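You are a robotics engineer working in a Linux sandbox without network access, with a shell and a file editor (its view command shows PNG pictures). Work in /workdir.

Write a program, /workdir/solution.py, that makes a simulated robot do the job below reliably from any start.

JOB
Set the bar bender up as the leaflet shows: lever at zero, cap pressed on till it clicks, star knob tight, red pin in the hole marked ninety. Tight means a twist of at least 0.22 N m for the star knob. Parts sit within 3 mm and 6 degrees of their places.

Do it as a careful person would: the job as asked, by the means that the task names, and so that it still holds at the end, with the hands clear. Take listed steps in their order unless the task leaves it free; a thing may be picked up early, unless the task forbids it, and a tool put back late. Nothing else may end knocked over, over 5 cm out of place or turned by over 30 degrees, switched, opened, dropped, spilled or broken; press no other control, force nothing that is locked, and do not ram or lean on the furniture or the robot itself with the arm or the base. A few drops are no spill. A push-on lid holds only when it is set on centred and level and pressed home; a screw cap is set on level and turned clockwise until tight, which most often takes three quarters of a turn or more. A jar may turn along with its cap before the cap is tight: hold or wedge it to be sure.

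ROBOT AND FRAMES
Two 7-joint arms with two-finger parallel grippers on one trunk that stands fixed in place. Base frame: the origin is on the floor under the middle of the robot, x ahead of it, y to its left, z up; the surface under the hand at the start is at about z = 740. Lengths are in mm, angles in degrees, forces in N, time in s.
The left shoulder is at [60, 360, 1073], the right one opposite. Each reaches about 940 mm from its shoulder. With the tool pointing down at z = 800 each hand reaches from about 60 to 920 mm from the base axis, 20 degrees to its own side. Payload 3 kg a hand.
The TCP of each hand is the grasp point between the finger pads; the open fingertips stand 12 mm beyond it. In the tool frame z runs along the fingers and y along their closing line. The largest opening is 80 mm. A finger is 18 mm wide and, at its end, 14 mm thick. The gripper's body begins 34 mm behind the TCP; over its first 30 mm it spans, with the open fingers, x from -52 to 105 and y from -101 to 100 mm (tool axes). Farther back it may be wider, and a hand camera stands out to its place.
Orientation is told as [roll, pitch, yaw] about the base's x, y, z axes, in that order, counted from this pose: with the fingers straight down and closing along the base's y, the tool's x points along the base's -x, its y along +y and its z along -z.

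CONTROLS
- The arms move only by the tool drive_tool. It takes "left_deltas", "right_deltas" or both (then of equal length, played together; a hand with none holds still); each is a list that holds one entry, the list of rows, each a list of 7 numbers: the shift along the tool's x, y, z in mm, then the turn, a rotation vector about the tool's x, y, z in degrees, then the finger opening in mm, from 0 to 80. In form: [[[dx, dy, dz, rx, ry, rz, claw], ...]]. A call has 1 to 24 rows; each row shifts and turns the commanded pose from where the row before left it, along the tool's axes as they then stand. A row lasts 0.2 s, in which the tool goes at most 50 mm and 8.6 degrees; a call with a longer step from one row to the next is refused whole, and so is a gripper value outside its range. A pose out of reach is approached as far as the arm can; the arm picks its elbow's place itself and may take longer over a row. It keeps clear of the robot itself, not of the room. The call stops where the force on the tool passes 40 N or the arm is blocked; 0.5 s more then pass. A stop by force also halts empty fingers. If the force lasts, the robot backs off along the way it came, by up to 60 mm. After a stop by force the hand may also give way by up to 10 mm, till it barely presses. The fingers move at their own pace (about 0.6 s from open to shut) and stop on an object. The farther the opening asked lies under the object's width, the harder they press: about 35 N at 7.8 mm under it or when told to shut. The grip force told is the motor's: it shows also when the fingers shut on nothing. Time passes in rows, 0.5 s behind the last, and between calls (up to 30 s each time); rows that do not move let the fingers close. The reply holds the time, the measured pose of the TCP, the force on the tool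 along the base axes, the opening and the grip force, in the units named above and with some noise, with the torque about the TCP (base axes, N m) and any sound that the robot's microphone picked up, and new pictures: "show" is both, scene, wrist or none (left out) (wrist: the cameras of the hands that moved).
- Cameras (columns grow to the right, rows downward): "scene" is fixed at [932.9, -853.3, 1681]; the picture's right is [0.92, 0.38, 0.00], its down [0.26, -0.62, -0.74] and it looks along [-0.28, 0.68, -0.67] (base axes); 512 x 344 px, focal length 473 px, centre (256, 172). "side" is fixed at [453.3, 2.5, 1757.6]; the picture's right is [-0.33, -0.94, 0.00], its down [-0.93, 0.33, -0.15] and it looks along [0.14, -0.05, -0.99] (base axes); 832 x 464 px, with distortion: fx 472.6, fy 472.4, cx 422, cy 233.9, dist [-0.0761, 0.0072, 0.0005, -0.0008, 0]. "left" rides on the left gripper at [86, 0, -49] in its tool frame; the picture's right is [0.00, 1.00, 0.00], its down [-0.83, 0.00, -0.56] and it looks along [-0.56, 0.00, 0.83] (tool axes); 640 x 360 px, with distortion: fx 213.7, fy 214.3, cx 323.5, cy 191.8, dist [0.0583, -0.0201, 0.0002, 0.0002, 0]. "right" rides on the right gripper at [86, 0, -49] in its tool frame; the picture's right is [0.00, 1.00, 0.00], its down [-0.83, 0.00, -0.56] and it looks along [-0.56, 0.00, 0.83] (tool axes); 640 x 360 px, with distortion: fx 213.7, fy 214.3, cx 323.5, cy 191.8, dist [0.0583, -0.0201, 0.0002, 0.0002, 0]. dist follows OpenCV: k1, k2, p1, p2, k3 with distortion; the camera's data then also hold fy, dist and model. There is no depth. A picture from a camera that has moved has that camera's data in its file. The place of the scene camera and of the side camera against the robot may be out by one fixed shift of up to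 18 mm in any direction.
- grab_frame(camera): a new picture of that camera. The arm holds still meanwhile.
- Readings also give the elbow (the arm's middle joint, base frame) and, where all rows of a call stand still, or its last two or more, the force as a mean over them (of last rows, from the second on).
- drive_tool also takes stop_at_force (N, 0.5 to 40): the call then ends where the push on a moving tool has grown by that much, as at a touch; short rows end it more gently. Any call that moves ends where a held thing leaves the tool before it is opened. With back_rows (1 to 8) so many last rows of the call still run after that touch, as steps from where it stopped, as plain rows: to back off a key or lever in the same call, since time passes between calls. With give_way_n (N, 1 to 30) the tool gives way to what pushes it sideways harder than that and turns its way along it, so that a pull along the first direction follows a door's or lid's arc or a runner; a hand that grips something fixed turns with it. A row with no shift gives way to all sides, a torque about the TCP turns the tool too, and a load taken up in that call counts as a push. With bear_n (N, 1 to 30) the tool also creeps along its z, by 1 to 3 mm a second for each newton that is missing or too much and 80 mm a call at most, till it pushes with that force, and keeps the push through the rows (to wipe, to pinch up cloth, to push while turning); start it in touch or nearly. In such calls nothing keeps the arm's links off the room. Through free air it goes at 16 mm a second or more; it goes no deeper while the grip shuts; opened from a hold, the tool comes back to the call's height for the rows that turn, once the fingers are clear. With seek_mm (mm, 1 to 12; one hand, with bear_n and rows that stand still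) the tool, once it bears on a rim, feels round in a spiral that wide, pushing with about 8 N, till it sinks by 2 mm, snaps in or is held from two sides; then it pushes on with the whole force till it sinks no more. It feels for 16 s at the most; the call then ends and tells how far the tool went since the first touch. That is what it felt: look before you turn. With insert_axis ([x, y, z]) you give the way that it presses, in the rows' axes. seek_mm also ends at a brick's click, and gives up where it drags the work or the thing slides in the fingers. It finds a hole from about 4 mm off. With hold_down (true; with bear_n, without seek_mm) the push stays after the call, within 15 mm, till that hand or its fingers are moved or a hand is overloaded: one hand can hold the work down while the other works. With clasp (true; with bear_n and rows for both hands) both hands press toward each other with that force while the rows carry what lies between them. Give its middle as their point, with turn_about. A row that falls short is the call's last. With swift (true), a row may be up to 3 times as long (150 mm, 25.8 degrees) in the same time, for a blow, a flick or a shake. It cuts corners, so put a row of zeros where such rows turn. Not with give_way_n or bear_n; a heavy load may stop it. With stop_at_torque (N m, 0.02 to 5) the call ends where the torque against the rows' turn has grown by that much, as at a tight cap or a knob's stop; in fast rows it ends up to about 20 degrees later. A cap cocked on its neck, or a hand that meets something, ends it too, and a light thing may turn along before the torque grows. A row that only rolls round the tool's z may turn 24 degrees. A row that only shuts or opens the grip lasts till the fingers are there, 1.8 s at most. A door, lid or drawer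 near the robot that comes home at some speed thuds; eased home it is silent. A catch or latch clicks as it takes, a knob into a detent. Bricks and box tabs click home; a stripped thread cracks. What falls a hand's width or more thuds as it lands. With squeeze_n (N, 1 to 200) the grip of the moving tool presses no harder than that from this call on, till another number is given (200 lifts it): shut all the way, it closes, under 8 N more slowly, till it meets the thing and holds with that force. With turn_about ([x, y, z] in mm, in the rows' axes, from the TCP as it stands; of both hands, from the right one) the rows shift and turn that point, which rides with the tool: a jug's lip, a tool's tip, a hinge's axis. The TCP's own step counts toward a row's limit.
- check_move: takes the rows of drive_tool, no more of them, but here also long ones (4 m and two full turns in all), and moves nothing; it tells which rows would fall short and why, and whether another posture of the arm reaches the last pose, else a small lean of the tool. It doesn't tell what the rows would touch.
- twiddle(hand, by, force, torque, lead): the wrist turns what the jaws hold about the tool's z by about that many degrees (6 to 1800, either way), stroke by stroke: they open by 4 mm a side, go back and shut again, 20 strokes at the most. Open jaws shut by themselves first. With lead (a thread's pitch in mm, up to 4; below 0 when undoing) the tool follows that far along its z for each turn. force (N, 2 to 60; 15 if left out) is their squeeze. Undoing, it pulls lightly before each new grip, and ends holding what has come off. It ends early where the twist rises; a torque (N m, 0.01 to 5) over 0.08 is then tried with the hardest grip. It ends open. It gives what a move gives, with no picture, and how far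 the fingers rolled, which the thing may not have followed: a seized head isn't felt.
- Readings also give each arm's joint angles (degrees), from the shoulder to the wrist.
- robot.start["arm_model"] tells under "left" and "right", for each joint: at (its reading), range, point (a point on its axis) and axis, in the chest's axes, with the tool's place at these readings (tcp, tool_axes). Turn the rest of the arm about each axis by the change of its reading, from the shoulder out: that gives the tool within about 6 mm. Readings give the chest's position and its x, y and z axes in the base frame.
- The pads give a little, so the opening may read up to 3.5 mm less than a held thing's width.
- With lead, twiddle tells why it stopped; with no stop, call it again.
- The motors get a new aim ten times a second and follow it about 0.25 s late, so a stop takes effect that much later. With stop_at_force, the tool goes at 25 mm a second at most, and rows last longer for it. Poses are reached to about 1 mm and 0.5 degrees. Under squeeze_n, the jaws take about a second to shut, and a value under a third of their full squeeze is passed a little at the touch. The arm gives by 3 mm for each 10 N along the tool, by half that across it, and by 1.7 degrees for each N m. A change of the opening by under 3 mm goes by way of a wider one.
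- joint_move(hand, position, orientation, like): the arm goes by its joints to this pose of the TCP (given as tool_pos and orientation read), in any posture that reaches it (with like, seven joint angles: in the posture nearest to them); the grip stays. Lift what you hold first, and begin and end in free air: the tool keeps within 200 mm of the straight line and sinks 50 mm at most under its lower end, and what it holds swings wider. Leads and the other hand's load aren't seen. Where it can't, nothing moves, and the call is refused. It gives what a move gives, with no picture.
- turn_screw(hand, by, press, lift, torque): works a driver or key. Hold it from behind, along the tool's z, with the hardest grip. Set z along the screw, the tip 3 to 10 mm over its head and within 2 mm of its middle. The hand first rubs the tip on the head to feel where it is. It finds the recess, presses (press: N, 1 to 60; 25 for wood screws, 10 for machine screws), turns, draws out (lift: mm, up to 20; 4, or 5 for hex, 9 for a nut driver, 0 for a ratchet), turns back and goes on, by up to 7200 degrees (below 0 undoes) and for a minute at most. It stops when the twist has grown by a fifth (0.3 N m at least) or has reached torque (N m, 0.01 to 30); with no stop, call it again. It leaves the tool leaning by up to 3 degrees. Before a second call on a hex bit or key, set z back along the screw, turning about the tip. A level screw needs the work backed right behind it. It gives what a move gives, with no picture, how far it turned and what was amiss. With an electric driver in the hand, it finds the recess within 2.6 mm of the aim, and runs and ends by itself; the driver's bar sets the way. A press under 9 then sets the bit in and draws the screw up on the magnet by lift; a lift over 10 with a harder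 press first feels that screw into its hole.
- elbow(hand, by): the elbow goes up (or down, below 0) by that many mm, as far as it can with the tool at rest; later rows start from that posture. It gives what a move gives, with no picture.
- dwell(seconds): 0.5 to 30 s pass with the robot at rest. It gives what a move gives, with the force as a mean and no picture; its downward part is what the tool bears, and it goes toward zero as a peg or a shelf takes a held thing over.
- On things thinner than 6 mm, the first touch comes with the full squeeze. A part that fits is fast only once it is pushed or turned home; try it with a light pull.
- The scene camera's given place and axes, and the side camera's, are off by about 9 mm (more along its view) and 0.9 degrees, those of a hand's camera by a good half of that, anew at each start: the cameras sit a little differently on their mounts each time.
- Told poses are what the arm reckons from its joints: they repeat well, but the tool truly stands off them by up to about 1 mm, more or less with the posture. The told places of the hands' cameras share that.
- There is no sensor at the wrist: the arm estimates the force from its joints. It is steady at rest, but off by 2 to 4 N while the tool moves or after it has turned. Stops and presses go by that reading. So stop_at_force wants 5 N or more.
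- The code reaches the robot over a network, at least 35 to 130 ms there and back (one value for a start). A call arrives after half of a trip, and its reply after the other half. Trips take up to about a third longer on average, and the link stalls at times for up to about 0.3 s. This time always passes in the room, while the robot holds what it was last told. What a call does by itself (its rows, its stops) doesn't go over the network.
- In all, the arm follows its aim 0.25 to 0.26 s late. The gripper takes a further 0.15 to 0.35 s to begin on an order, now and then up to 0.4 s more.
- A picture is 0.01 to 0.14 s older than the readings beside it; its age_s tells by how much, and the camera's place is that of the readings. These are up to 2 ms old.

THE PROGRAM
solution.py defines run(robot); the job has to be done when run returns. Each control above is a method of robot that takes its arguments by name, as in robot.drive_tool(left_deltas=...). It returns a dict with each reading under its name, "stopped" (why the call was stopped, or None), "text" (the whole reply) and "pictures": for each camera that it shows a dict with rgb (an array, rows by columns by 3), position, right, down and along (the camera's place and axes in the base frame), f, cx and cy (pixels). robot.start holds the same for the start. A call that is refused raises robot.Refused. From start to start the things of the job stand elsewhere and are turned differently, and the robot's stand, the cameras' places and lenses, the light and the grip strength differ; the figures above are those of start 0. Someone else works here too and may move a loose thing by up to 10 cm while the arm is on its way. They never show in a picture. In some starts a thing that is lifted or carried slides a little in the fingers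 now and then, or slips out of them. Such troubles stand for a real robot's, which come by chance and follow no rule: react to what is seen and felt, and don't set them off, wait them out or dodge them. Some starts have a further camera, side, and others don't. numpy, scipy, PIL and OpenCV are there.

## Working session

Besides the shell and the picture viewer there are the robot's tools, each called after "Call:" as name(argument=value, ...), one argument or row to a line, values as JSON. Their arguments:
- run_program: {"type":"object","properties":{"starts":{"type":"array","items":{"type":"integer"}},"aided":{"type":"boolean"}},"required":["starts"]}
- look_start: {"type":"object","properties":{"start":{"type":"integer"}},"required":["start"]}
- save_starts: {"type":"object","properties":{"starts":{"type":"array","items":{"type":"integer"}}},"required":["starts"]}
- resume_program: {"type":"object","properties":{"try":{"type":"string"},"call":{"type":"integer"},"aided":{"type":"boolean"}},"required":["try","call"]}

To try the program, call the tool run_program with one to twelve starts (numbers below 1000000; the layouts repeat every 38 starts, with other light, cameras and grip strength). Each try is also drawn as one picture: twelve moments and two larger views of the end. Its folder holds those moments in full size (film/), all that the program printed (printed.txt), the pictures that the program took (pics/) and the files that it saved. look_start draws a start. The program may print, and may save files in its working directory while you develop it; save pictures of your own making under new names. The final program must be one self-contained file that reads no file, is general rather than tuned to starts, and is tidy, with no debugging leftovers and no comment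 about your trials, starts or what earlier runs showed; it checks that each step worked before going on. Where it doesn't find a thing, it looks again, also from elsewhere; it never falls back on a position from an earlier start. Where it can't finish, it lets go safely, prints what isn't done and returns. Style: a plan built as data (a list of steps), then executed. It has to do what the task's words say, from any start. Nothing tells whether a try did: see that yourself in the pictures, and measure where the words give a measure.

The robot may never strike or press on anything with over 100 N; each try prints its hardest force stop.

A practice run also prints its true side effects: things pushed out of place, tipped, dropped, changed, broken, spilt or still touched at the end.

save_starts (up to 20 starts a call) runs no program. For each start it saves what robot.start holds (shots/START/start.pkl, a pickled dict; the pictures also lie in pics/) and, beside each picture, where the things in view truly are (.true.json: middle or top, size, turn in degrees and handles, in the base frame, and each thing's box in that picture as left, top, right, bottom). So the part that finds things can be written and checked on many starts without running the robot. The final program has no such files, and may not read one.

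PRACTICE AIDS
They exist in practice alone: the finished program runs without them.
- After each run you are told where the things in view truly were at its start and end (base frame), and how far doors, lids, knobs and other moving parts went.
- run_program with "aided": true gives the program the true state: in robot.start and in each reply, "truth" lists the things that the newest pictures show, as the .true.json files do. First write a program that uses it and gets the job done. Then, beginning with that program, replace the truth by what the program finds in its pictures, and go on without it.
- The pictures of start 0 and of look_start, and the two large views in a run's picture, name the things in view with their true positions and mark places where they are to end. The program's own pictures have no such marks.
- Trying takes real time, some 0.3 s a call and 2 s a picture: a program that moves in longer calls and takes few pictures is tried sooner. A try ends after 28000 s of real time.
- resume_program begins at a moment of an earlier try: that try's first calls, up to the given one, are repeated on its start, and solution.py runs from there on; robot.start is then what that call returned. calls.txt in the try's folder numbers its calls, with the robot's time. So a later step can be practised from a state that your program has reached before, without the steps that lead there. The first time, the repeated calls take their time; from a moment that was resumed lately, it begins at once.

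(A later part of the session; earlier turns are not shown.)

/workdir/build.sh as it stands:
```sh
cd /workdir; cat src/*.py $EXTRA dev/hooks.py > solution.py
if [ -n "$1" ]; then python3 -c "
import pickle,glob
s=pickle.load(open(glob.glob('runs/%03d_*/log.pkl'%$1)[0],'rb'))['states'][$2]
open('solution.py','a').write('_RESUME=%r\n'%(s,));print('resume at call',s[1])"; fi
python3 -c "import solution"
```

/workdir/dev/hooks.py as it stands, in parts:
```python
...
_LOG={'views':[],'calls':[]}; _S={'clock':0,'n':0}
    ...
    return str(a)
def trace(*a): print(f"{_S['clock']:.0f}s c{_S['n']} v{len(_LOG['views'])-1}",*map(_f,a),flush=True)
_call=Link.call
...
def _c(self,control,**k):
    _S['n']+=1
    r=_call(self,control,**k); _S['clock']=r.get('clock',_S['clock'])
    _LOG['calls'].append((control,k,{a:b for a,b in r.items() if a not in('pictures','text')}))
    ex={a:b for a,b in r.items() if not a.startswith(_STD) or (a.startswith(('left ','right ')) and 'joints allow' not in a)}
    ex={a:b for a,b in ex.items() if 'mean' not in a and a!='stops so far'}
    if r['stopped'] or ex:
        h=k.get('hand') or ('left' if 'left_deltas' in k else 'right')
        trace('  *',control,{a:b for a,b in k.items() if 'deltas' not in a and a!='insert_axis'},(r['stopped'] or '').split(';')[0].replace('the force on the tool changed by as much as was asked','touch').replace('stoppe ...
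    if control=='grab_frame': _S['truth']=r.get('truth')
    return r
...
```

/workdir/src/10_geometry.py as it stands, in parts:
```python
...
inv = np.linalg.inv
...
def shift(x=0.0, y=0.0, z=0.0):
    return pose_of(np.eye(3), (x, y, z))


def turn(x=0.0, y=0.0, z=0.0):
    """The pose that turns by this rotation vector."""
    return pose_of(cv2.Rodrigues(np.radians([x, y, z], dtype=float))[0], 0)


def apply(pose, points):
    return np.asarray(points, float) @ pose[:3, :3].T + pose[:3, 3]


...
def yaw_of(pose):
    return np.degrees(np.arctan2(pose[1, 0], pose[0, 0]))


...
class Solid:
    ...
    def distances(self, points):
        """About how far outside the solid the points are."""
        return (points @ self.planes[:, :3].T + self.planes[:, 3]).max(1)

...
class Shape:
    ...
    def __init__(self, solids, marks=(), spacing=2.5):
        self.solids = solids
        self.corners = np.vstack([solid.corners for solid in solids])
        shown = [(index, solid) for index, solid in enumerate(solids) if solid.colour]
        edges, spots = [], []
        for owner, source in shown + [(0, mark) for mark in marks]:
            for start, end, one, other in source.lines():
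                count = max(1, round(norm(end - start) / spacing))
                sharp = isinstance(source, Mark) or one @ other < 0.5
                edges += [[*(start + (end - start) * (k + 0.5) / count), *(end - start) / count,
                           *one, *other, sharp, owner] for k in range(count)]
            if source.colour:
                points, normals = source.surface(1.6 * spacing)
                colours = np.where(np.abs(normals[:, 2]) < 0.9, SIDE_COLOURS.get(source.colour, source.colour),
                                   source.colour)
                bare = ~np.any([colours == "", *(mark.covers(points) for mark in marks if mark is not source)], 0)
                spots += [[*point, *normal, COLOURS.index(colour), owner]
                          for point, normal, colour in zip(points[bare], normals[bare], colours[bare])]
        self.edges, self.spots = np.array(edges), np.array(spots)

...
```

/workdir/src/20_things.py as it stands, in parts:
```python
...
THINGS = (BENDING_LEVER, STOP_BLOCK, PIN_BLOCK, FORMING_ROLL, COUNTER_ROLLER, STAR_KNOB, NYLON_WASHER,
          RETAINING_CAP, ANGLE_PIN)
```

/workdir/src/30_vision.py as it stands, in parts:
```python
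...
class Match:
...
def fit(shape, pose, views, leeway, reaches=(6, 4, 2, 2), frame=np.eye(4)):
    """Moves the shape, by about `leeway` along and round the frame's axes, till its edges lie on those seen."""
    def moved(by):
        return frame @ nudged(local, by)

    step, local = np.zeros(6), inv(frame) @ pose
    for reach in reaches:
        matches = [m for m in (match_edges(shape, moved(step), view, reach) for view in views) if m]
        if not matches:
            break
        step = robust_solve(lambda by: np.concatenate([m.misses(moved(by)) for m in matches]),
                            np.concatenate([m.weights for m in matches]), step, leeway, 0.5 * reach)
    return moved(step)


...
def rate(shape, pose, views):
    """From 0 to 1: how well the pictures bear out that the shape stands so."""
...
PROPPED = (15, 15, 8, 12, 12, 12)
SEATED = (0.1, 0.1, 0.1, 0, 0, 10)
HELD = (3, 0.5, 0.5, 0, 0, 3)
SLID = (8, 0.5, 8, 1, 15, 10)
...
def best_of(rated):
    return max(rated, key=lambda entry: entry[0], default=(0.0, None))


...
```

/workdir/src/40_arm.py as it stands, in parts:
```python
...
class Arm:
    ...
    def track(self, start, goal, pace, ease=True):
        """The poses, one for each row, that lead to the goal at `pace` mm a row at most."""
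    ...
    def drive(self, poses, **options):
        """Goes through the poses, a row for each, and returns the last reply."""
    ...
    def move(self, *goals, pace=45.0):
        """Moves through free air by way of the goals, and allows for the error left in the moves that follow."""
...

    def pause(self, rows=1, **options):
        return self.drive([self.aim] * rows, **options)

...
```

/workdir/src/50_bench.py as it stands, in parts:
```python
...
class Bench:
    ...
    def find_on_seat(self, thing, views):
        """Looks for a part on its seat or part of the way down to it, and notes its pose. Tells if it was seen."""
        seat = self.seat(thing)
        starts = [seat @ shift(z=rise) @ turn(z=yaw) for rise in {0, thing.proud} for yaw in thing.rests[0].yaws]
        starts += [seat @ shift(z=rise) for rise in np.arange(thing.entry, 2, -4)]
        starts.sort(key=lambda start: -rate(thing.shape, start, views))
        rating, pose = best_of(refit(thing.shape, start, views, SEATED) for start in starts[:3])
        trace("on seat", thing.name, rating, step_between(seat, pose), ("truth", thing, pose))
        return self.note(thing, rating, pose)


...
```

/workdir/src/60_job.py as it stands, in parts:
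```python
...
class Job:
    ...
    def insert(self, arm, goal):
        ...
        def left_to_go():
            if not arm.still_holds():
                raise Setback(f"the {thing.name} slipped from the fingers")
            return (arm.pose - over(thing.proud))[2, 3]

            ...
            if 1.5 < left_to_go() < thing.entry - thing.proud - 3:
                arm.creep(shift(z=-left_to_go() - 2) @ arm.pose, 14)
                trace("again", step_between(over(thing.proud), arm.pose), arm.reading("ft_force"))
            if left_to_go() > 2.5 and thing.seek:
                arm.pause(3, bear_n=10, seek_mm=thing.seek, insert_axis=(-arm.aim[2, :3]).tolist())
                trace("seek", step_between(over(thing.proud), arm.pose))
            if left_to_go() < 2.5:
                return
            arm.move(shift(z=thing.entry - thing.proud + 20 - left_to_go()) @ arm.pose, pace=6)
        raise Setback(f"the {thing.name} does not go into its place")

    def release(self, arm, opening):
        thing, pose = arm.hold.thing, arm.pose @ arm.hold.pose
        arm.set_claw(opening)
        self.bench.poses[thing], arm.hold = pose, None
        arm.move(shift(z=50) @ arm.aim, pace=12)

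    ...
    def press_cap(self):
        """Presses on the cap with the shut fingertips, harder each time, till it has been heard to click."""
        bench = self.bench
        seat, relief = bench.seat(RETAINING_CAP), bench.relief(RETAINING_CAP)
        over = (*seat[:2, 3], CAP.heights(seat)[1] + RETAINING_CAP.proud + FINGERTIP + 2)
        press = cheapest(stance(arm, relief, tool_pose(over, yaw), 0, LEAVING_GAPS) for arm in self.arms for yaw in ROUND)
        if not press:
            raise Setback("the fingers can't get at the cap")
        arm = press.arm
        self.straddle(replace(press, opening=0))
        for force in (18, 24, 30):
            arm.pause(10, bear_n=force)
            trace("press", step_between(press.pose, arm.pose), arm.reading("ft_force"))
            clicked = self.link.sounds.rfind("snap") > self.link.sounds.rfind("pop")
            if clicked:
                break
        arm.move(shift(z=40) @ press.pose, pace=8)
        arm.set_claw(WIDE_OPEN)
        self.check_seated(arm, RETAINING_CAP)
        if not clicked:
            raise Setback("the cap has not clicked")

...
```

```bash
cd /workdir && head -c -1900 runs/015*/printed.txt | grep -v check_move; python3 - <<'E'
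p='/workdir/src/40_arm.py'; s=open(p).read()
s=s.replace('''    def pause(self, rows=1''','''    def rise(self, height):
        """Goes straight up, out of any touch, and takes its aim afresh from where it then stands."""
        self.drive(self.track(self.aim, shift(z=height) @ self.aim, 10))
        self.aim = self.pose

    def pause(self, rows=1''')
open(p,'w').write(s)
p='/workdir/src/60_job.py'; s=open(p).read()
s=s.replace("arm.move(shift(z=thing.entry - thing.proud + 20 - left_to_go()) @ arm.pose, pace=6)","arm.rise(thing.entry - thing.proud + 24 - left_to_go())")
s=s.replace("arm.move(shift(z=50) @ arm.aim, pace=12)","arm.rise(50)")
s=s.replace("arm.move(shift(z=40) @ press.pose, pace=8)","arm.rise(50)")
open(p,'w').write(s)
p='/workdir/dev/hooks.py'; s=open(p).read()
s=s.replace("and a!='stops so far'}","and a not in('stops so far','every row is in reach')}")
open(p,'w').write(s)
E
sh build.sh 15 8
```

```text
0s c0 v1 == step 0 find the base plate and the leaflet
0s c0 v1 fixtures 0.87 <697.0 -23.9 758.6 yaw -0.4> 0.67 <873.8 -42.3 741.4 yaw -0.6>
0s c0 v1 == step 1 calibrate the hand cameras
48s c17 v9 mount 8 [-4.49 1.22 2.52 -0.19 -0.21 -0.43] <705.1 -19.5 755.9 yaw 0.0> 0.15
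94s c34 v17 mount 8 [-2.14 2.53 -4.07 0.27 -0.09 -0.03] <705.1 -19.9 756.1 yaw 0.0> 0.17
94s c34 v17 == step 2 find the parts
94s c34 v17 leaflet <877.5 -40.2 745.0 yaw -0.5>
94s c34 v17 find bending lever 0.70 <520.2 -287.9 740.0 yaw 11.1> False E[-0.3 -0.3 0.5 yaw 0.1]
94s c34 v17 find stop block 0.73 <534.2 -74.8 740.0 yaw 87.6> False E[0.2 0.2 -0.0 yaw -0.4]
94s c34 v17 find pin block 0.65 <755.2 -369.8 740.0 yaw 0.1> False E[0.2 0.2 -0.0]
94s c34 v17 find forming roll 0.74 <851.2 225.5 740.0 yaw -1.1> False E[0.2 0.5 -0.0]
94s c34 v17 find counter roller 0.82 <702.4 167.1 740.0 yaw 5.5> False E[0.4 0.1 -0.0]
94s c34 v17 find star knob 0.80 <814.8 139.7 740.0 yaw 21.4> False E[-0.2 0.7 -0.0]
94s c34 v17 find nylon washer 0.80 <555.2 23.3 740.0 yaw 3.9> False E[0.2 0.3 0.5]
94s c34 v17 find retaining cap 0.59 <612.7 143.2 740.0 yaw -3.7> False E[-0.3 0.2 0.4]
94s c34 v17 find angle pin 0.78 <824.5 -286.2 740.0 yaw -11.1> False E[0.5 -0.2 -0.0]
94s c34 v17 == step 3 make room for the lever
94s c34 v17 == step 4 put the lever on the post
94s c34 v17 plan right 4.10 <565.8 -278.9 776.0 yaw 101.1 lean 0 v> 28 <705.1 -66.2 792.0 yaw 0.0 lean 0 v>
118s c40 v18 follow bending lever 0.79 0.79 [0.27 -0.26 0 0 0 0.40] E[-0.2 0.1 0.5 yaw 0.5]
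123s c43 v19 follow bending lever 0.74 0.72 [0.02 0.33 0 0 0 -0.05] E[-0.1 0.4 0.5 yaw 0.5]
127s c45 v19 grip 9.90 35.0 [-0.75 0 3.33]
135s c48 v20 hold 0.72 [1.00 1.03 -0.07 0 0 -1.81] 9.90 E[0.3 1.0 1.0 yaw 0.2 tilt 0/1] plate [0.02 0.15 -0.01]
139s c51 v20 line [0.61 -0.48 0.37 -0.19 0.01 0.07]
142s c52 v20 down [-0.29 0.62 0.17 -0.09 0.10 0.07] [-1.10 1.00 -1.50]
147s c55 v21 on seat bending lever 0.80 [-0.24 -0.13 0 0 0 0.03] E[-0.0 -0.3 0.5 yaw 0.1]
147s c55 v21 == step 5 set the lever to zero
152s c58 v23 on seat bending lever 0.81 [-0.18 0.01 -0.12 0 0 0.06] E[0.1 -0.2 0.4 yaw 0.1]
152s c58 v23 == step 6 put the counter roller on the lever's stud
152s c58 v23 plan left 2.46 <702.4 167.1 759.0 yaw -44.5 lean 0 v> 54 <705.0 -66.2 784.9 yaw -49.9 lean -0 v>
165s c65 v24 follow counter roller 0.94 0.94 [-0.34 -0.43 0 0 0 0.56] E[0.0 -0.3 -0.0]
165s c65 v24 follow star knob 0.84 0.84 [-0.63 0.03 0 0 0 -0.32] E[-0.9 0.7 -0.0]
165s c65 v24 follow retaining cap 0.89 0.89 [-0.33 -0.06 0 0 0 -2.81] E[-0.6 0.2 0.4]
169s c68 v25 follow counter roller 0.88 0.86 [0.33 -0.19 0 0 0 1.37] E[0.4 -0.5 -0.0]
173s c70 v25 grip 36.00 34.9 [0.25 -0.70 3.09]
179s c72 v26 hold 0.89 [-0.31 0.12 -0.23 0 0 0.07] 35.70 E[0.5 0.2 0.7] plate [0.16 0.10 -0.05]
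183s c75 v26 line [0.54 0.07 0.46 0.10 0.35 0.32]
186s c76 v26 down [0.74 -0.33 0.46 0 0 0.02] [-1.40 -0.10 2.90]
191s c79 v27 on seat counter roller 0.76 [0.30 -0.09 0.20 0 0 8.44] E[0.3 -0.3 0.1]
191s c79 v27 == step 7 put the cap on the stud
191s c79 v27 plan right 2.30 <612.4 143.2 754.8 yaw 53.5 lean 0 v> 40 <705.0 -66.2 806.7 yaw 50.1 lean 0 v>
208s c88 v28 follow retaining cap 0.68 0.68 [0.44 -0.29 0 0 0 0.58] E[-0.2 -0.1 0.4]
213s c91 v29 follow retaining cap 0.69 0.71 [0.02 0.32 0 0 0 3.40] E[-0.2 0.2 0.4]
216s c93 v29 grip 21.10 35.6 [0.03 0.53 4.63]
222s c95 v30 hold 0.80 [0.35 0.09 -0.46 0 0 0.01] 21.10 E[-0.5 0.3 0.0] plate [0.01 0.01 -0.02]
227s c98 v30 line [0.40 0.06 0.09 0.14 0.01 0.10]
228s c99 v30 down [0.40 -0.04 0.89 0.22 -0.05 0.10] [-1.70 -0.30 6.80]
232s c102 v31 on seat retaining cap 0.72 [0.26 0.64 
resume at call 102
```

```bash
cd /workdir && python3 - <<'E'
p='/workdir/src/10_geometry.py'; s=open(p).read()
s=s.replace('''        self.corners = np.vstack([solid.corners for solid in solids])
''','''        self.corners = np.vstack([solid.corners for solid in solids])
        self.is_round = all(solid.distances(apply(turn(z=30), solid.corners)).max() < 0.2 for solid in solids)
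''')
open(p,'w').write(s)
p='/workdir/src/30_vision.py'; s=open(p).read()
s=s.replace('''    return moved(step)
''','''    spin = yaw_of(inv(pose) @ moved(step)) if shape.is_round else 0
    return moved(step) @ turn(z=-spin)
''')
s=s.replace("HELD = (3, 0.5, 0.5, 0, 0, 3)","HELD = (3, 0.3, 0.5, 0.3, 0.3, 3)")
open(p,'w').write(s)
E
sh build.sh 15 8; cd dev; python3 -c "
from sol import *
print([(t.name,t.shape.is_round) for t in THINGS])"
```

```text
resume at call 102
[('bending lever', False), ('stop block', False), ('pin block', False), ('forming roll', True), ('counter roller', True), ('star knob', False), ('nylon washer', True), ('retaining cap', True), ('angle pin', True)]
```

Call:
resume_program(
  try="015_start0",
  call=102,
  aided=true,
)

```text
start 0: the program ran to its end; ended at 639 s after 149 calls; force stops 0; side effects: none; picture: runs/016_start0/film.png
truly, at the start (base frame, mm): bending lever middle [625.0, -267.0, 762.0], turned 11.0 degrees; counter roller middle [702.0, 167.0, 753.0], turned -43.0 degrees; forming roll middle [851.0, 225.0, 753.0], turned -112.0 degrees; nylon washer middle [555.0, 23.0, 744.0], turned -157.0 degrees; stop block middle [534.0, -75.0, 758.0], turned 88.0 degrees; angle pin middle [824.0, -286.0, 768.0], turned -168.0 degrees; retaining cap middle [613.0, 143.0, 747.0], turned 89.0 degrees; star knob middle [815.0, 139.0, 754.0], turned -99.0 degrees
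truly, at the end (base frame, mm): bending lever middle [705.0, -126.0, 778.0], turned -90.0 degrees; counter roller middle [705.0, -66.0, 779.0], turned -50.0 degrees; forming roll middle [705.0, -19.0, 779.0], turned -161.0 degrees; nylon washer middle [705.0, -19.0, 796.0], turned -161.0 degrees; stop block middle [647.0, -63.0, 774.0], turned 90.0 degrees; angle pin middle [772.0, 1.0, 768.0], turned -167.0 degrees; retaining cap middle [705.0, -66.0, 800.0], turned 82.0 degrees; star knob middle [705.0, -20.0, 815.0], turned -116.0 degrees
n seat star knob 0.76 [0.11 0.08 -0.12 0 0 3.53] E[0.2 0.4 -0.1]
544s c199 v13 == step 13 put the stop block on its dowels
544s c199 v13 plan right 1.91 <534.4 -75.3 769.0 yaw -2.2 lean 0 v> 46 <646.9 -62.8 785.0 yaw 0.0 lean 0 v>
556s c206 v14 follow stop block 0.78 0.78 [-0.21 0.46 0 0 0 -0.13] E[0.1 0.2 -0.0 yaw -0.3]
561s c209 v15 follow stop block 0.83 0.88 [0.20 0.08 0 0 0 0.01] E[0.3 0.3 -0.0 yaw -0.3]
565s c211 v15 grip 27.90 34.4 [0.78 0.22 2.63]
569s c213 v16 hold 0.79 [-0.53 0.03 -0.07 0.15 -0.15 0.26] 27.90 E[0.8 -0.2 -0.3 yaw -0.1] plate [0.05 0.27 0.03]
573s c216 v16 line [0.26 0.03 0.47 0.15 0.05 0.34]
575s c217 v16 down [0.76 -0.07 0.17 -0.05 -0.15 0.24] [-1.10 -1.30 1.70]
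581s c220 v17 on seat stop block 0.92 [0.03 -0.08 0 0 0 0.47] E[-0.1 0.1 -0.0 yaw 0.5]
581s c220 v17 == step 14 put the red pin in the hole marked 90
581s c220 v17 plan right 3.60 <824.5 -286.2 787.0 yaw 18.9 lean 0 v> 40 <772.0 1.1 787.0 yaw 20.0 lean 0 v>
586s c226 v18 follow angle pin 0.78 0.78 [-0.96 0.03 0 0 0 0] E[-0.4 -0.1 -0.0]
586s c226 v18 follow pin block 0.69 0.69 [-0.52 0.46 0 0 0 0.05] E[-0.3 0.7 -0.0]
591s c229 v19 follow angle pin 0.79 0.83 [-0.17 -0.30 0 0 0 0] E[-0.6 -0.4 -0.0]
595s c231 v19 grip 20.70 34.8 [-0.28 -0.12 3.33]
601s c233 v20 hold 0.67 [1.11 0.06 -0.85 0.16 0.03 0] 20.70 E[-1.3 -0.4 0.4] plate [-0.15 -0.04 0.07]
605s c236 v20 line [0.29 -0.24 -0.55 0.08 0.17 -0.44]
607s c237 v20   * drive_tool {'stop_at_force': 8} row 5 (right hand): touch {} [0.9, 0.0, 0.7] [0.03, 0.19, 0.12] 20.70
607s c237 v20 down [-1.11 -0.34 0.85 -0.01 0.14 0.16] [0.90 0 0.70]
612s c240 v21 on seat angle pin 0.85 [-1.95 -0.68 2.88 -0.09 -0.33 0] E[-2.1 -0.6 2.9]
616s c242 v22 on seat angle pin 0.82 [-0.02 0.08 0.05 0 0 0] E[-0.0 0.1 0.0]
616s c242 v22 == step 15 see that the lever is still at zero
621s c245 v24 on seat bending lever 0.73 [0.54 0.48 -2.22 -0.68 -0.33 -0.20] E[0.2 0.6 -0.5 yaw -0.2]
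621s c245 v24 == step 16 inspect the bender
628s c248 v26 on seat retaining cap 0.71 [1.68 0.74 -2.73 -4.54 3.09 -0.18] E[2.3 2.1 -5.0 tilt 5/0]
634s c250 v27 on seat retaining cap 0.57 [-0.06 -1.37 1.86 -1.43 -1.22 0.02] E[0.0 -0.4 -0.4 tilt 2/0]
634s c250 v27 on seat star knob 0.79 [-0.21 -0.05 -0.19 0 0 3.35] E[-0.1 0.3 -0.2]
634s c250 v27 on seat stop block 0.78 [-0.12 -0.06 -0.01 0 0 0.28] E[-0.2 0.1 -0.0 yaw 0.3]
634s c250 v27 on seat angle pin 0.82 [0 0.01 0 0 0 0] E[-0.0 0.1 -0.0]
634s c250 v27 == step 17 take the hands away
The bar bender is set up.
real 418 cpu 25
```

```bash
cd /workdir && head -c -1900 runs/016*/printed.txt
```

```text
0s c102 v-1 == step 8 press the cap till it clicks
242s c106 v-1   * drive_tool {'bear_n': 18}  {'heard': 'snap'} [-9.2, -4.6, 18.8] [-0.02, 0.2, 0.03] 0.00
242s c106 v-1 press [0.11 0.19 -2.25 0.16 -0.15 0] [-9.20 -4.60 18.80]
247s c109 v0 on seat retaining cap 0.80 [0.10 -0.01 0.06 0 0 0] E[0.1 -0.2 -0.7]
247s c109 v0 == step 9 put the forming roll on the post
247s c109 v0 plan left 5.15 <850.8 225.8 759.9 yaw -31.1 lean 10 v> 68 <705.0 -19.2 785.9 yaw -80.0 lean 10 v>
261s c117 v1 follow forming roll 0.80 0.80 [-0.07 -0.89 0 0 0 0] E[0.2 -0.4 -0.0]
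261s c117 v1 follow star knob 0.76 0.76 [0.65 -0.01 0 0 0 1.05] E[-0.2 0.7 -0.0]
265s c120 v2 follow forming roll 0.76 0.76 [0.22 -0.17 0 0 0 0] E[0.4 -0.6 -0.0]
269s c122 v2 grip 49.30 35.2 [0.18 0.01 2.90]
275s c124 v3 hold 0.91 [-0.13 0.11 -0.55 0.02 -0.33 -0.01] 49.30 E[0.3 -0.9 0.8] plate [-0.04 -0.23 -0.03]
280s c127 v3 line [-0.03 -0.36 0.26 0.26 0.07 -0.03]
282s c128 v3 down [0.07 0.14 0.46 -0.15 0.10 -0.04] [0 -2.20 2.30]
288s c131 v4 on seat forming roll 0.71 [0.07 0 0.04 0 0 0] E[0.2 -0.7 0.0]
288s c131 v4 == step 10 put the washer on the post
288s c131 v4 plan left 2.18 <555.2 23.3 754.8 yaw -36.1 lean 0 v> 50 <705.1 -19.7 806.8 yaw -40.0 lean -0 v>
293s c137 v5 follow nylon washer 0.88 0.88 [0.30 -0.20 0 0 0 0] E[0.5 0.1 0.5]
293s c137 v5 follow stop block 0.83 0.83 [0.17 -0.51 0 0 0 0.24] E[0.4 -0.3 -0.0 yaw -0.2]
298s c140 v6 follow nylon washer 0.86 0.89 [0.50 0.08 0 0 0 0] E[1.0 0.2 0.5]
302s c142 v6 grip 30.90 34.9 [0.75 0.24 10.69]
307s c144 v7 hold 0.79 [-0.92 0.03 0.14 -0.08 0.20 0] 30.90 E[1.3 -1.2 0.1] plate [0.21 0.20 -0.07]
311s c147 v7 line [-0.05 0.01 -0.14 -0.08 -0.07 0.03]
313s c148 v7 down [0.45 -0.49 -0.04 -0.14 -0.14 0.03] [1.40 -1.80 4.90]
317s c151 v8 on seat nylon washer 0.92 [0.06 0.07 -0.01 0 0 0] E[0.2 -0.6 0.5]
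317s c151 v8 == step 11 put the star knob on the post
317s c151 v8 plan left 4.23 <814.8 139.7 765.0 yaw -47.8 lean 0 v> 57 <705.1 -19.7 826.0 yaw -40.0 lean -0 v>
323s c157 v9 follow star knob 0.81 0.81 [-0.36 0.04 0 0 0 -0.48] E[-0.6 0.8 -0.0]
327s c160 v10 follow star knob 0.84 0.88 [0.26 -0.11 0 0 0 -0.43] E[-0.3 0.6 -0.0]
331s c162 v10 grip 38.40 35.2 [-0.18 -0.46 2.39]
336s c164 v11 hold 0.71 [-0.22 0.06 -0.20 -0.16 0.23 -0.66] 38.40 E[0.2 -0.6 -0.0] plate [-0.09 -0.15 0.03]
340s c167 v11 line [0.16 0.34 -0.40 -0.01 0.05 0.08]
342s c168 v11   * drive_tool {'stop_at_force': 8} row 3 (left hand): touch {} [-0.6, 0.5, 0.7] [-0.15, -0.07, 0.1] 38.40
342s c168 v11 down [0.06 -0.26 0.30 -0.01 0.05 0.08] [-0.60 0.50 0.70]
346s c171 v12 on seat star knob 0.74 [-0.02 0.08 7.29 0 0 29.92] E[0.1 0.4 0.3]
346s c171 v12 == step 12 tighten the star knob
410s c175 v12   * twiddle {'hand': 'left', 'by': 900, 'force': 20, 'torque': 0.308, 'lead': 1.25}  {'fingers rolled': 900.0, 'strokes': 6} [-0.5, -1.2, -2.9] [0.15, -0.38, -0.17] 58.50
413s c177 v12 unwound <704.9 -19.2 830.0 yaw -90.8 lean 0 v> [21.20 53.90 13.20 73.10 -13.10 54.50 -54.10]
481s c178 v12   * twiddle {'hand': 'left', 'by': 900, 'force': 20, 'torque': 0.308, 'lead': 1.25}  {'fingers rolled': 900.0, 'strokes': 7} [-0.8, 0.9, -1.6] [-0.08, -0.3, -0.09] 58.50
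484s c180 v12 unwound <704.8 -19.9 827.5 yaw -81.6 lean -0 v> [22.50 53.90 11.40 73.10 -11.60 54.10 -45.50]
522s c181 v12   * twiddle {'hand': 'left', 'by': 900, 'force': 20, 'torque': 0.308, 'lead': 1.25} the twist at the wrist rose to the torque asked for {'fingers rolled': 369.0, 'strokes': 5} [1.5, 1.3, 0.0] [-0.12, 0.09, 0.02] 58.50
525s c183 v12 unwound <704.7 -19.5 826.0 yaw -77.5 lean 0 v> [22.50 53.90 11.30 73.30 -11.40 53.80 -41.60]
540s c197 v12 twist 0.02 [0.25 0.30 0.24 0.33 0.38]
544s c199 v13 on seat star knob 0.76 [0.11 0.08 -0.12 0 0 3.53] E[0.2 0.4 -0.1]
544s c199 v13 == step 13 put the stop block on its dowels
544s c199 v13 plan right 1.91 <534.4 -75.3 769.0 yaw -2.2 lean 0 v> 46 <646.9 -62.8 785.0 yaw 0.0 lean 0 v>
556s c206 v14 follow stop block 0.78 0.78 [-0.21 0.46 0 0 0 -0.13] E[0.1 0.2 -0.0 yaw -0.3]
561s c209 v15 follow stop block 0.83 0.88 [0.20 0.08 0 0 0 0.01] E[0.3 0.3 -0.0 yaw -0.3]
565s c211 v15 grip 27.90 34.4 [0.78 0.22 2.63]
569s c213 v16 hold 0.79 [-0.53 0.03 -0.07 0.15 -0.15 0.26] 27.90 E[0.8 -0.2 -0.3 yaw -0.1] plate [0.05 0.27 0.03]
573s c216 v16 line [0.26 0
```

View /workdir/runs/016_start0/film.png

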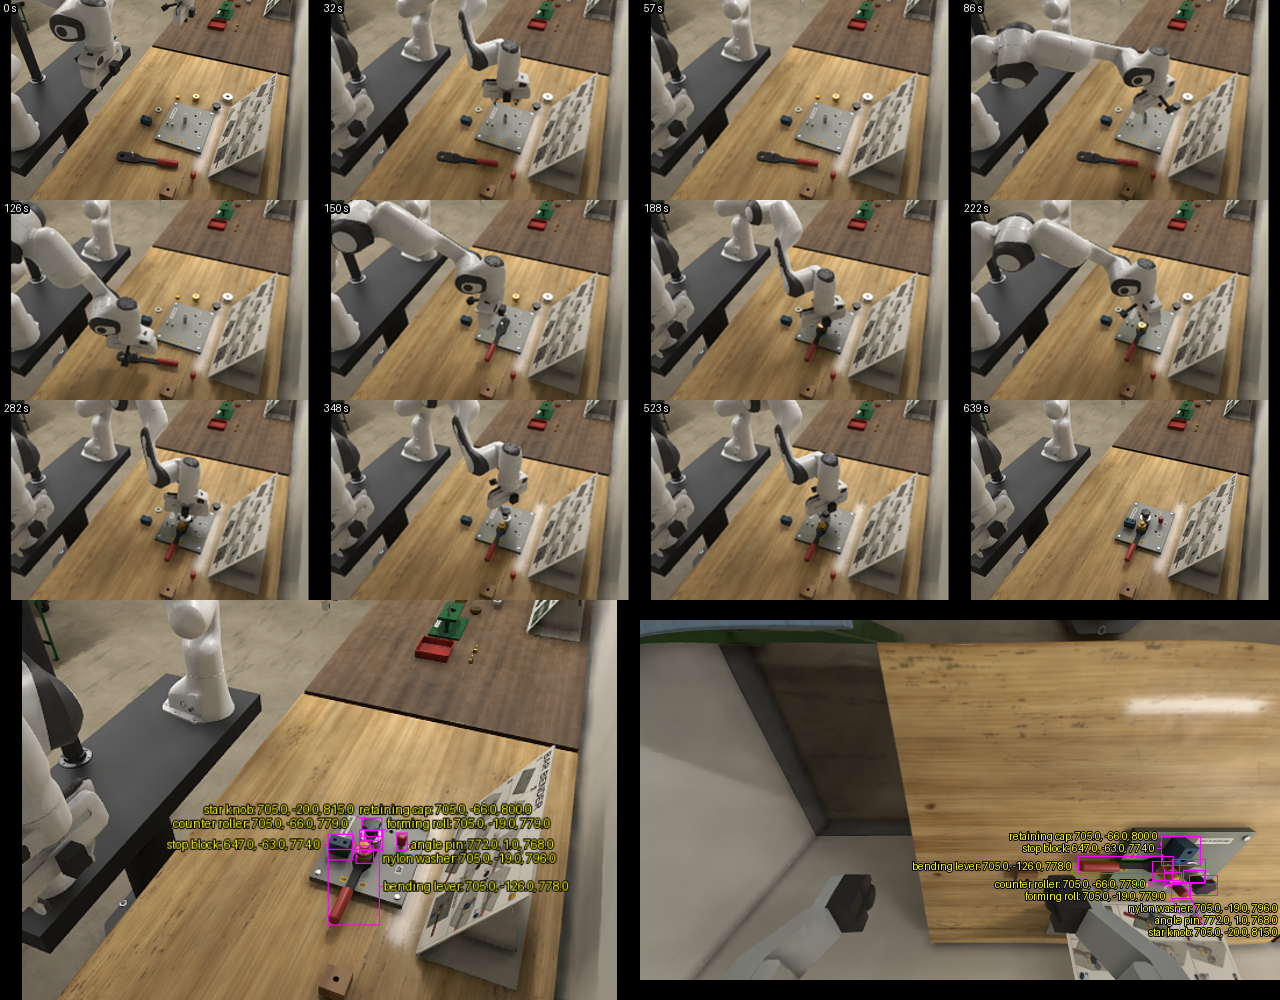

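```bash
cd /workdir && python3 - <<'E'
p='/workdir/src/50_bench.py'; s=open(p).read()
a=s.index("        seat = self.seat(thing)\n        starts"); b=s.index('        trace("on seat"')
s=s[:a]+'''        def best_fit(starts, leeway, doubt):
            starts = sorted(starts, key=lambda start: -rate(thing.shape, start, views))[:3]
            poses = [fit(thing.shape, start, views, leeway) for start in starts]
            return best_of((rate(thing.shape, pose, views) - doubt, pose) for pose in poses)

        seat = self.seat(thing)
        down = best_fit([seat @ shift(z=rise) @ turn(z=yaw) for rise in {0, thing.proud} for yaw in thing.rests[0].yaws],
                        (0.15, 0.15, thing.proud / 3, 0, 0, 10), 0)
        caught = best_fit([down[1] @ shift(z=rise) for rise in np.arange(thing.entry, 0, -4)], PROPPED, 0.2)
        rating, pose = best_of([down, caught])
'''+s[b:].replace('trace("on seat", thing.name, rating,','trace("on seat", thing.name, down[0], caught[0],')
open(p,'w').write(s)
p='/workdir/src/30_vision.py'; s=open(p).read()
s=s.replace("SEATED = (0.1, 0.1, 0.1, 0, 0, 10)\n","")
open(p,'w').write(s)
p='/workdir/dev/hooks.py'; s=open(p).read()
s=s.replace('''def trace(*a): print(f"{_S['clock']:.0f}s c{_S['n']} v{len(_LOG['views'])-1}",*map(_f,a),flush=True)''','''import builtins as _bi
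def trace(*a):
    with open('trace.txt','a') as f: _bi.print(f"{_S['clock']:.0f}s c{_S['n']} v{len(_LOG['views'])-1}",*map(_f,a),file=f)
def print(*a): trace('!!',*a); _bi.print(f"c{_S['n']}",*a,flush=True)''')
open(p,'w').write(s)
E
sh build.sh
```

```text
(no output)
```

Call:
run_program(
  starts=[1,2,4,8],
  aided=true,
)

```text
start 1: the program ran to its end; ended at 716 s after 283 calls; force stops 0; side effects: none; picture: runs/017_start1/film.png
truly, at the start (base frame, mm): bending lever middle [606.0, -128.0, 762.0], turned 5.0 degrees; counter roller middle [479.0, 1.0, 753.0], turned -171.0 degrees; forming roll middle [465.0, 229.0, 753.0], turned 21.0 degrees; nylon washer middle [490.0, 315.0, 744.0], turned 9.0 degrees; stop block middle [427.0, -244.0, 758.0], turned 116.0 degrees; angle pin middle [914.0, -173.0, 768.0], turned 114.0 degrees; retaining cap middle [572.0, 396.0, 747.0], turned 36.0 degrees; star knob middle [684.0, 488.0, 754.0], turned -136.0 degrees; pin block middle [705.0, -270.0, 755.0], turned -90.0 degrees; leaflet middle [930.0, 156.0, 873.0], turned -88.0 degrees
truly, at the end (base frame, mm): bending lever middle [655.0, -26.0, 778.0], turned -90.0 degrees; counter roller middle [655.0, 33.0, 779.0], turned -171.0 degrees; forming roll middle [655.0, 80.0, 779.0], turned 32.0 degrees; nylon washer middle [655.0, 80.0, 796.0], turned 8.0 degrees; stop block middle [597.0, 37.0, 774.0], turned 90.0 degrees; angle pin middle [722.0, 101.0, 768.0], turned 177.0 degrees; retaining cap middle [655.0, 33.0, 800.0], turned 36.0 degrees; star knob middle [655.0, 80.0, 815.0], turned -168.0 degrees
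c116 Trying to put the forming roll on the post: the forming roll or a thing beside it lies differently now.
c283 The bar bender is set up.
c283 real 933 cpu 88

start 2: the program ran to its end; ended at 882 s after 364 calls; force stops 1, the hardest at 40 N; side effects: none; picture: runs/017_start2/film.png
truly, at the start (base frame, mm): bending lever middle [603.0, -276.0, 762.0], turned -25.0 degrees; counter roller middle [733.0, 127.0, 753.0], turned -22.0 degrees; forming roll middle [657.0, 133.0, 753.0], turned 32.0 degrees; nylon washer middle [755.0, 285.0, 744.0], turned 18.0 degrees; stop block middle [674.0, -398.0, 758.0], turned 77.0 degrees; angle pin middle [844.0, -328.0, 768.0], turned 75.0 degrees; retaining cap middle [613.0, 291.0, 747.0], turned 161.0 degrees; star knob middle [791.0, 58.0, 755.0], turned -101.0 degrees; pin block middle [755.0, -420.0, 755.0], turned -90.0 degrees
truly, at the end (base frame, mm): bending lever middle [706.0, -176.0, 778.0], turned -90.0 degrees; counter roller middle [705.0, -116.0, 779.0], turned -62.0 degrees; forming roll middle [705.0, -70.0, 779.0], turned 2.0 degrees; nylon washer middle [705.0, -70.0, 796.0], turned 8.0 degrees; stop block middle [647.0, -113.0, 774.0], turned 90.0 degrees; angle pin middle [772.0, -49.0, 768.0], turned 81.0 degrees; retaining cap middle [705.0, -116.0, 800.0], turned -115.0 degrees; star knob middle [705.0, -70.0, 815.0], turned -118.0 degrees
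c91 Trying to put the cap on the stud: the left hand fell short by 265 mm (stopped in row 15 (left hand): the held thing left the tool; the commanded pose is now the measured one).
c180 Trying to put the cap on the stud: the right hand fell short by 51 mm (stopped in row 15 (right hand): the held thing left the tool; the commanded pose is now the measured one).
c244 Trying to put the washer on the post: the left hand fell short by 347 mm (stopped in row 8 (left hand): the held thing left the tool; the commanded pose is now the measured one).
c364 The bar bender is set up.
c364 real 1172 cpu 133

start 4: the program ran to its end; ended at 740 s after 295 calls; force stops 0; side effects: none; picture: runs/017_start4/film.png
truly, at the start (base frame, mm): bending lever middle [822.0, -235.0, 762.0], turned -3.0 degrees; counter roller middle [528.0, 260.0, 753.0], turned 91.0 degrees; forming roll middle [464.0, 94.0, 753.0], turned 24.0 degrees; nylon washer middle [604.0, 202.0, 744.0], turned -144.0 degrees; stop block middle [734.0, -160.0, 758.0], turned -53.0 degrees; angle pin middle [865.0, -311.0, 768.0], turned -165.0 degrees; retaining cap middle [667.0, 299.0, 747.0], turned 15.0 degrees; star knob middle [817.0, 216.0, 754.0], turned -163.0 degrees; pin block middle [755.0, -320.0, 755.0], turned -90.0 degrees
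truly, at the end (base frame, mm): bending lever middle [706.0, -76.0, 778.0], turned -90.0 degrees; counter roller middle [705.0, -17.0, 779.0], turned 90.0 degrees; forming roll middle [705.0, 30.0, 779.0], turned 30.0 degrees; nylon washer middle [705.0, 30.0, 796.0], turned -144.0 degrees; stop block middle [647.0, -13.0, 774.0], turned -90.0 degrees; angle pin middle [772.0, 51.0, 768.0], turned -123.0 degrees; retaining cap middle [705.0, -17.0, 800.0], turned 15.0 degrees; star knob middle [705.0, 30.0, 815.0], turned 165.0 degrees
c136 Trying to put the forming roll on the post: the right hand fell short by 175 mm (stopped in row 11 (right hand): the held thing left the tool; the commanded pose is now the measured one).
c174 Trying to put the washer on the post: the left hand fell short by 179 mm (stopped in row 8 (left hand): the held thing left the tool; the commanded pose is now the measured one).
c295 The bar bender is set up.
c295 real 961 cpu 93

start 8: the program ran to its end; ended at 669 s after 248 calls; force stops 0; side effects: none; picture: runs/017_start8/film.png
truly, at the start (base frame, mm): bending lever middle [745.0, -282.0, 762.0], turned -5.0 degrees; counter roller middle [796.0, -59.0, 753.0], turned -107.0 degrees; forming roll middle [530.0, 285.0, 753.0], turned 82.0 degrees; nylon washer middle [797.0, 94.0, 744.0], turned 24.0 degrees; stop block middle [497.0, -165.0, 758.0], turned -4.0 degrees; angle pin middle [731.0, -475.0, 768.0], turned 128.0 degrees; retaining cap middle [741.0, 241.0, 747.0], turned -75.0 degrees; star knob middle [722.0, 369.0, 754.0], turned -45.0 degrees; pin block middle [705.0, -370.0, 755.0], turned -90.0 degrees
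truly, at the end (base frame, mm): bending lever middle [655.0, -126.0, 778.0], turned -90.0 degrees; counter roller middle [655.0, -67.0, 779.0], turned -56.0 degrees; forming roll middle [655.0, -20.0, 779.0], turned 83.0 degrees; nylon washer middle [655.0, -20.0, 796.0], turned -17.0 degrees; stop block middle [597.0, -63.0, 774.0], turned -90.0 degrees; angle pin middle [722.0, 1.0, 768.0], turned 128.0 degrees; retaining cap middle [656.0, -67.0, 801.0], turned -76.0 degrees; star knob middle [655.0, -20.0, 815.0], turned -70.0 degrees
c248 The bar bender is set up.
c248 real 854 cpu 79
```

```bash
cd /workdir && sed -n '/step 7/,/step 12/p' runs/017_start2/trace.txt | cut -c1-210
```

```text
192s c79 v27 == step 7 put the cap on the stud
192s c79 v27 plan left 5.02 <611.9 291.0 755.6 yaw -20.0 lean 10 v> 40 <704.8 -115.8 807.6 yaw -29.5 lean 10 v>
199s c85 v28 follow retaining cap 0.73 0.73 [0.02 0.35 0 0 0 0] E[-0.6 0.2 -0.2]
204s c88 v29 follow retaining cap 0.50 0.44 [0.78 -0.41 0 0 0 0] E[0.2 -0.2 -0.2]
208s c90 v29 grip 21.30 20.8 [0.46 0.25 6.14]
211s c91 v29   * drive_tool {} row 15 (left hand): the held thing left the tool {} [2.3, 1.3, -1.8] [-0.04, 0.21, -0.1] 0.00
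211s c91 v29 !! Trying to put the cap on the stud: the left hand fell short by 265 mm (stopped in row 15 (left hand): the held thing left the tool; the commanded pose is now the measured one).
222s c95 v31 find retaining cap 0.89 <559.2 94.1 754.2 yaw 0.0 lean 0 v> True E[-0.8 -0.9 -0.2 tilt 180/180]
222s c95 v31 plan left 62.66 <558.7 94.3 755.6 yaw -30.0 lean 10 v> 40 <480.0 0.0 757.1 yaw 0.0 lean 0 v>
233s c101 v32 follow retaining cap 0.84 0.84 [0.23 -0.05 0 0 0 0] E[-0.6 -1.0 -0.2 tilt 180/180]
233s c101 v32 follow forming roll 0.78 0.86 [0.93 0.83 0.99 0.96 -1.70 0.03] E[0.0 -0.1 -0.6]
238s c104 v33 follow retaining cap 0.74 0.69 [0.46 0.01 0 0 0 0] E[-0.1 -1.0 -0.2 tilt 180/180]
242s c106 v33 grip 21.30 21.3 [1.30 -0.35 10.04]
255s c112 v34 follow retaining cap 0.56 0.64 [-2.16 -1.45 0.40 -0.20 -10.97 -0.26] E[-1.0 -0.5 1.6 tilt 178/180]
255s c112 v34 plan left 61.96 <478.0 -1.5 756.1 yaw -40.2 lean 0 v> 40 <480.0 -0.0 754.5 yaw 180.0 lean 0 v>
268s c118 v35 follow retaining cap 0.87 0.87 [-0.29 0.70 0 -0.01 0 0] E[-1.3 0.2 1.6 tilt 178/180]
272s c121 v36 follow retaining cap 0.80 0.79 [-0.27 0.18 0 -0.12 0.04 0] E[-1.6 0.4 1.6 tilt 178/180]
276s c123 v36 grip 21.00 21.3 [0.13 -0.31 9.07]
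294s c130 v37 follow retaining cap 0.66 0.66 [-0.29 0.44 0 0.03 0 0] E[0.1 -0.2 1.6 tilt 178/180]
294s c130 v37 plan left 61.49 <480.1 0.9 756.2 yaw -40.1 lean 0 v> 40 <480.0 0.0 754.6 yaw -0.0 lean 0 v>
312s c137 v38 follow retaining cap 0.89 0.89 [-1.77 0.45 0 -0.03 0 0] E[-1.6 0.3 1.6 tilt 178/180]
316s c140 v39 follow retaining cap 0.80 0.79 [-0.41 -0.03 0 -0.17 0 0] E[-2.0 0.2 1.6 tilt 178/180]
320s c142 v39 grip 21.30 21.3 [-0.04 0.22 8.76]
329s c145 v39   * drive_tool {'stop_at_force': 8} row 10 (left hand): touch {} [-2.3, 1.3, 2.4] [-0.13, -0.16, 0.13] 21.30
333s c148 v40 follow retaining cap 0.62 0.62 [0.29 -0.19 0 0.01 0 0] E[-1.9 -0.2 1.4 tilt 178/180]
333s c148 v40 plan right 61.47 <480.1 -0.2 755.9 yaw 40.0 lean 0 v> 40 <480.0 0.0 754.5 yaw -0.0 lean 0 v>
353s c157 v41 follow retaining cap 0.67 0.67 [0.60 -0.10 0 0.01 0 0] E[-1.3 -0.3 1.4 tilt 178/180]
358s c160 v42 follow retaining cap 0.66 0.66 [-0.18 -0.10 0 0.02 0 0] E[-1.5 -0.4 1.4 tilt 178/180]
362s c162 v42 grip 21.00 20.7 [0.47 0.15 9.70]
376s c168 v43 follow retaining cap 0.66 0.66 [0.32 0.02 0 -0.03 -0.01 0] E[-0.9 0.5 1.3 tilt 179/180]
376s c168 v43 plan right 61.46 <480.1 0.5 755.8 yaw 40.0 lean 0 v> 40 <480.0 -0.0 754.4 yaw 0.0 lean 0 v>
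387s c174 v44 follow retaining cap 0.68 0.68 [-0.15 -0.69 0 0.04 0.01 0] E[-1.1 -0.1 1.3 tilt 179/180]
392s c177 v45 follow retaining cap 0.68 0.68 [-0.02 0.16 0 0.07 0.01 0] E[-1.1 0.0 1.3 tilt 179/180]
396s c179 v45 grip 21.30 21.1 [-0.35 0.72 9.01]
400s c180 v45   * drive_tool {} row 15 (right hand): the held thing left the tool {} [1.6, 0.5, -1.3] [0.04, 0.14, -0.15] 0.00
400s c180 v45 !! Trying to put the cap on the stud: the right hand fell short by 51 mm (stopped in row 15 (right hand): the held thing left the tool; the commanded pose is now the measured one).
410s c184 v47 find retaining cap 0.47 <486.8 40.6 739.4 yaw 0.0> True E[-0.2 -0.4 -0.2]
410s c184 v47 plan right 2.22 <486.8 40.6 754.2 yaw 40.0 lean 0 v> 40 <705.3 -116.1 806.2 yaw 40.5 lean 0 v>
418s c190 v48 follow retaining cap 0.54 0.54 [0.18 0.21 0 0 0 0] E[-0.0 -0.2 -0.2]
422s c193 v49 follow retaining cap 0.62 0.69 [-0.32 -0.01 0 0 0 0] E[-0.3 -0.2 -0.2]
426s c195 v49 grip 21.30 21.0 [0.22 0.17 6.15]
432s c197 v50 hold 0.59 [0.43 0.18 -0.69 0.06 -0.11 0] 21.30 E[-1.3 -0.3 0.5] plate [-0.04 0.20 -0.08]
436s c200 v50 line [0.34 0.60 0.19 0.05 0.16 0.11]
438s c201 v50   * drive_tool {'stop_at_force': 8} row 4 (right hand): touch {} [-0.5, 1.2, 0.3] [-0.22, -0.12, -0.01] 21.30
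438s c201 v50 down [-0.36 -0.10 1.19 0.03 0.02 -0.19] [-0.50 1.20 0.30]
442s c204 v51 on seat retaining cap 0.64 0.46 [0 0.12 1.47 0 0 0] E[0.2 0.0 -0.7]
442s c204 v51 == step 8 press the cap till it clicks
450s c208 v51   * drive_tool {'bear_n': 18} row 3 (right hand): the force on the tool passed its limit at 40 N (the readings are from after the stop) {'heard': 'snap'} [0.4, 0.6, 0.5] [0.12, 0.08, -0.03] 0.30
450s c208 v51 press [0.46 1.09 -2.25 -0.15 -0.16 0] [0.40 0.60 0.50]
455s c211 v52 on seat retaining cap 0.69 0.49 [0.09 -0.06 0.30 0 0 0] E[0.3 -0.1 -0.9]
455s c211 v52 == step 9 put the forming roll on the post
455s c211 v52 plan left 2.50 <657.0 132.9 759.4 yaw -50.0 lean 0 v> 68 <704.9 -69.7 785.4 yaw -79.9 lean -0 v>
468s c218 v53 follow forming roll 0.87 0.87 [-0.35 0.27 0 0 0.01 0] E[-0.3 0.2 -0.6]
473s c221 v54 follow forming roll 0.86 0.88 [0.29 -0.22 0 0 0 0] E[-0.0 -0.0 -0.6]
477s c223 v54 grip 49.30 20.9 [-0.33 0.23 2.70]
482s c225 v55 hold 0.86 [0.22 -0.19 -0.30 0.00 0.14 0] 49.30 E[-0.0 0.1 -0.5] plate [-0.24 0.30 0.06]
486s c228 v55 line [0.16 -0.27 0.01 -0.06 0.13 -0.01]
489s c229 v55   * drive_tool {'stop_at_force': 8} row 10 (left hand): touch {} [-1.5, 1.5, 0.7] [-0.14, 0.05, -0.07] 49.30
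489s c229 v55 down [0.16 -0.07 0.31 -0.16 0.11 -0.01] [-1.50 1.50 0.70]
494s c232 v56 on seat forming roll 0.65 0.44 [0.07 -0.03 0 0 0 0] E[-0.1 0.3 -0.6]
494s c232 v56 == step 10 put the washer on the post
494s c232 v56 plan left 2.89 <754.2 284.7 754.2 yaw -40.0 lean 0 v> 50 <704.9 -69.7 806.2 yaw -39.9 lean 0 v>
500s c238 v57 follow nylon washer 0.92 0.92 [-0.20 0.27 0 0 0 0] E[-1.0 -0.0 -0.1]
505s c241 v58 follow nylon washer 0.89 0.88 [0.09 -0.11 0 0 0 0] E[-0.9 -0.1 -0.1]
508s c243 v58 grip 31.10 21.7 [0.46 0.60 10.42]
511s c244 v58   * drive_tool {} row 8 (left hand): the held thing left the tool {} [-1.7, -0.2, -0.8] [0.08, -0.24, -0.08] 0.00
511s c244 v58 !! Trying to put the washer on the post: the left hand fell short by 347 mm (stopped in row 8 (left hand): the held thing left the tool; the commanded pose is now the measured one).
520s c248 v60 find nylon washer 0.83 <754.1 284.6 739.4 yaw 0.0> True E[-0.9 0.6 -0.1]
520s c248 v60 plan left 2.89 <754.1 284.6 754.2 yaw -40.0 lean 0 v> 50 <704.9 -69.7 806.2 yaw -39.9 lean 0 v>
527s c254 v61 follow nylon washer 0.90 0.90 [-0.04 -0.25 0 0 0 0] E[-0.9 0.4 -0.1]
532s c257 v62 follow nylon washer 0.88 0.87 [0.08 -0.15 0 0 0 0] E[-0.8 0.2 -0.1]
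536s c259 v62 grip 30.80 20.6 [0.56 0.46 9.92]
543s c262 v63 hold 0.72 [-0.94 -0.17 0.23 -0.15 0.13 0] 30.80 E[0.5 -0.7 -0.8] plate [-0.35 0.31 0.03]
548s c265 v63 line [-0.26 0.07 0.47 0.20 0 -0.05]
549s c266 v63 down [0.14 -0.63 -0.43 0.14 -0.08 -0.05] [-0.70 -0.60 2.20]
553s c269 v64 on seat nylon washer 0.81 0.63 [-0.24 0 0 0 0 0] E[-0.4 0.3 -0.1]
553s c269 v64 == step 11 put the star knob on the post
553s c269 v64 plan left 28.35 <790.8 58.2 765.0 yaw -90.0 lean 0 v> 57 <704.9 -69.9 825.4 yaw -89.9 lean -4 v>
559s c275 v65 follow star knob 0.82 0.82 [-0.13 0.97 0 0 0 -0.56] E[-0.1 0.7 -1.0 tilt 3/4]
564s c278 v66 follow star knob 0.86 0.88 [0.08 0.01 0 0 0 0.27] E[-0.1 0.7 -1.0 tilt 3/4]
568s c280 v66 grip 38.50 20.7 [0.70 0.11 1.87]
573s c282 v67 hold 0.67 [0.53 -0.77 -0.37 2.04 0.83 0.89] 38.50 E[-0.7 0.5 -0.5 tilt 2/2] plate [-0.27 0.15 0.05]
578s c285 v67 line [-0.10 -0.33 -0.02 -0.12 -0.12 -0.29]
579s c286 v67   * drive_tool {'stop_at_force': 8} row 3 (left hand): touch {} [0.7, 0.1, -1.5] [-0.13, -0.12, 0.01] 38.50
579s c286 v67 down [0 0.17 1.18 -0.02 -0.22 -0.30] [0.70 0.10 -1.50]
583s c289 v68 on seat star knob 0.76 0.55 [-0.08 0.18 6.69 0 0 21.18] E[-0.2 0.5 -0.9]
583s c289 v68 == step 12 tighten the star knob
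```

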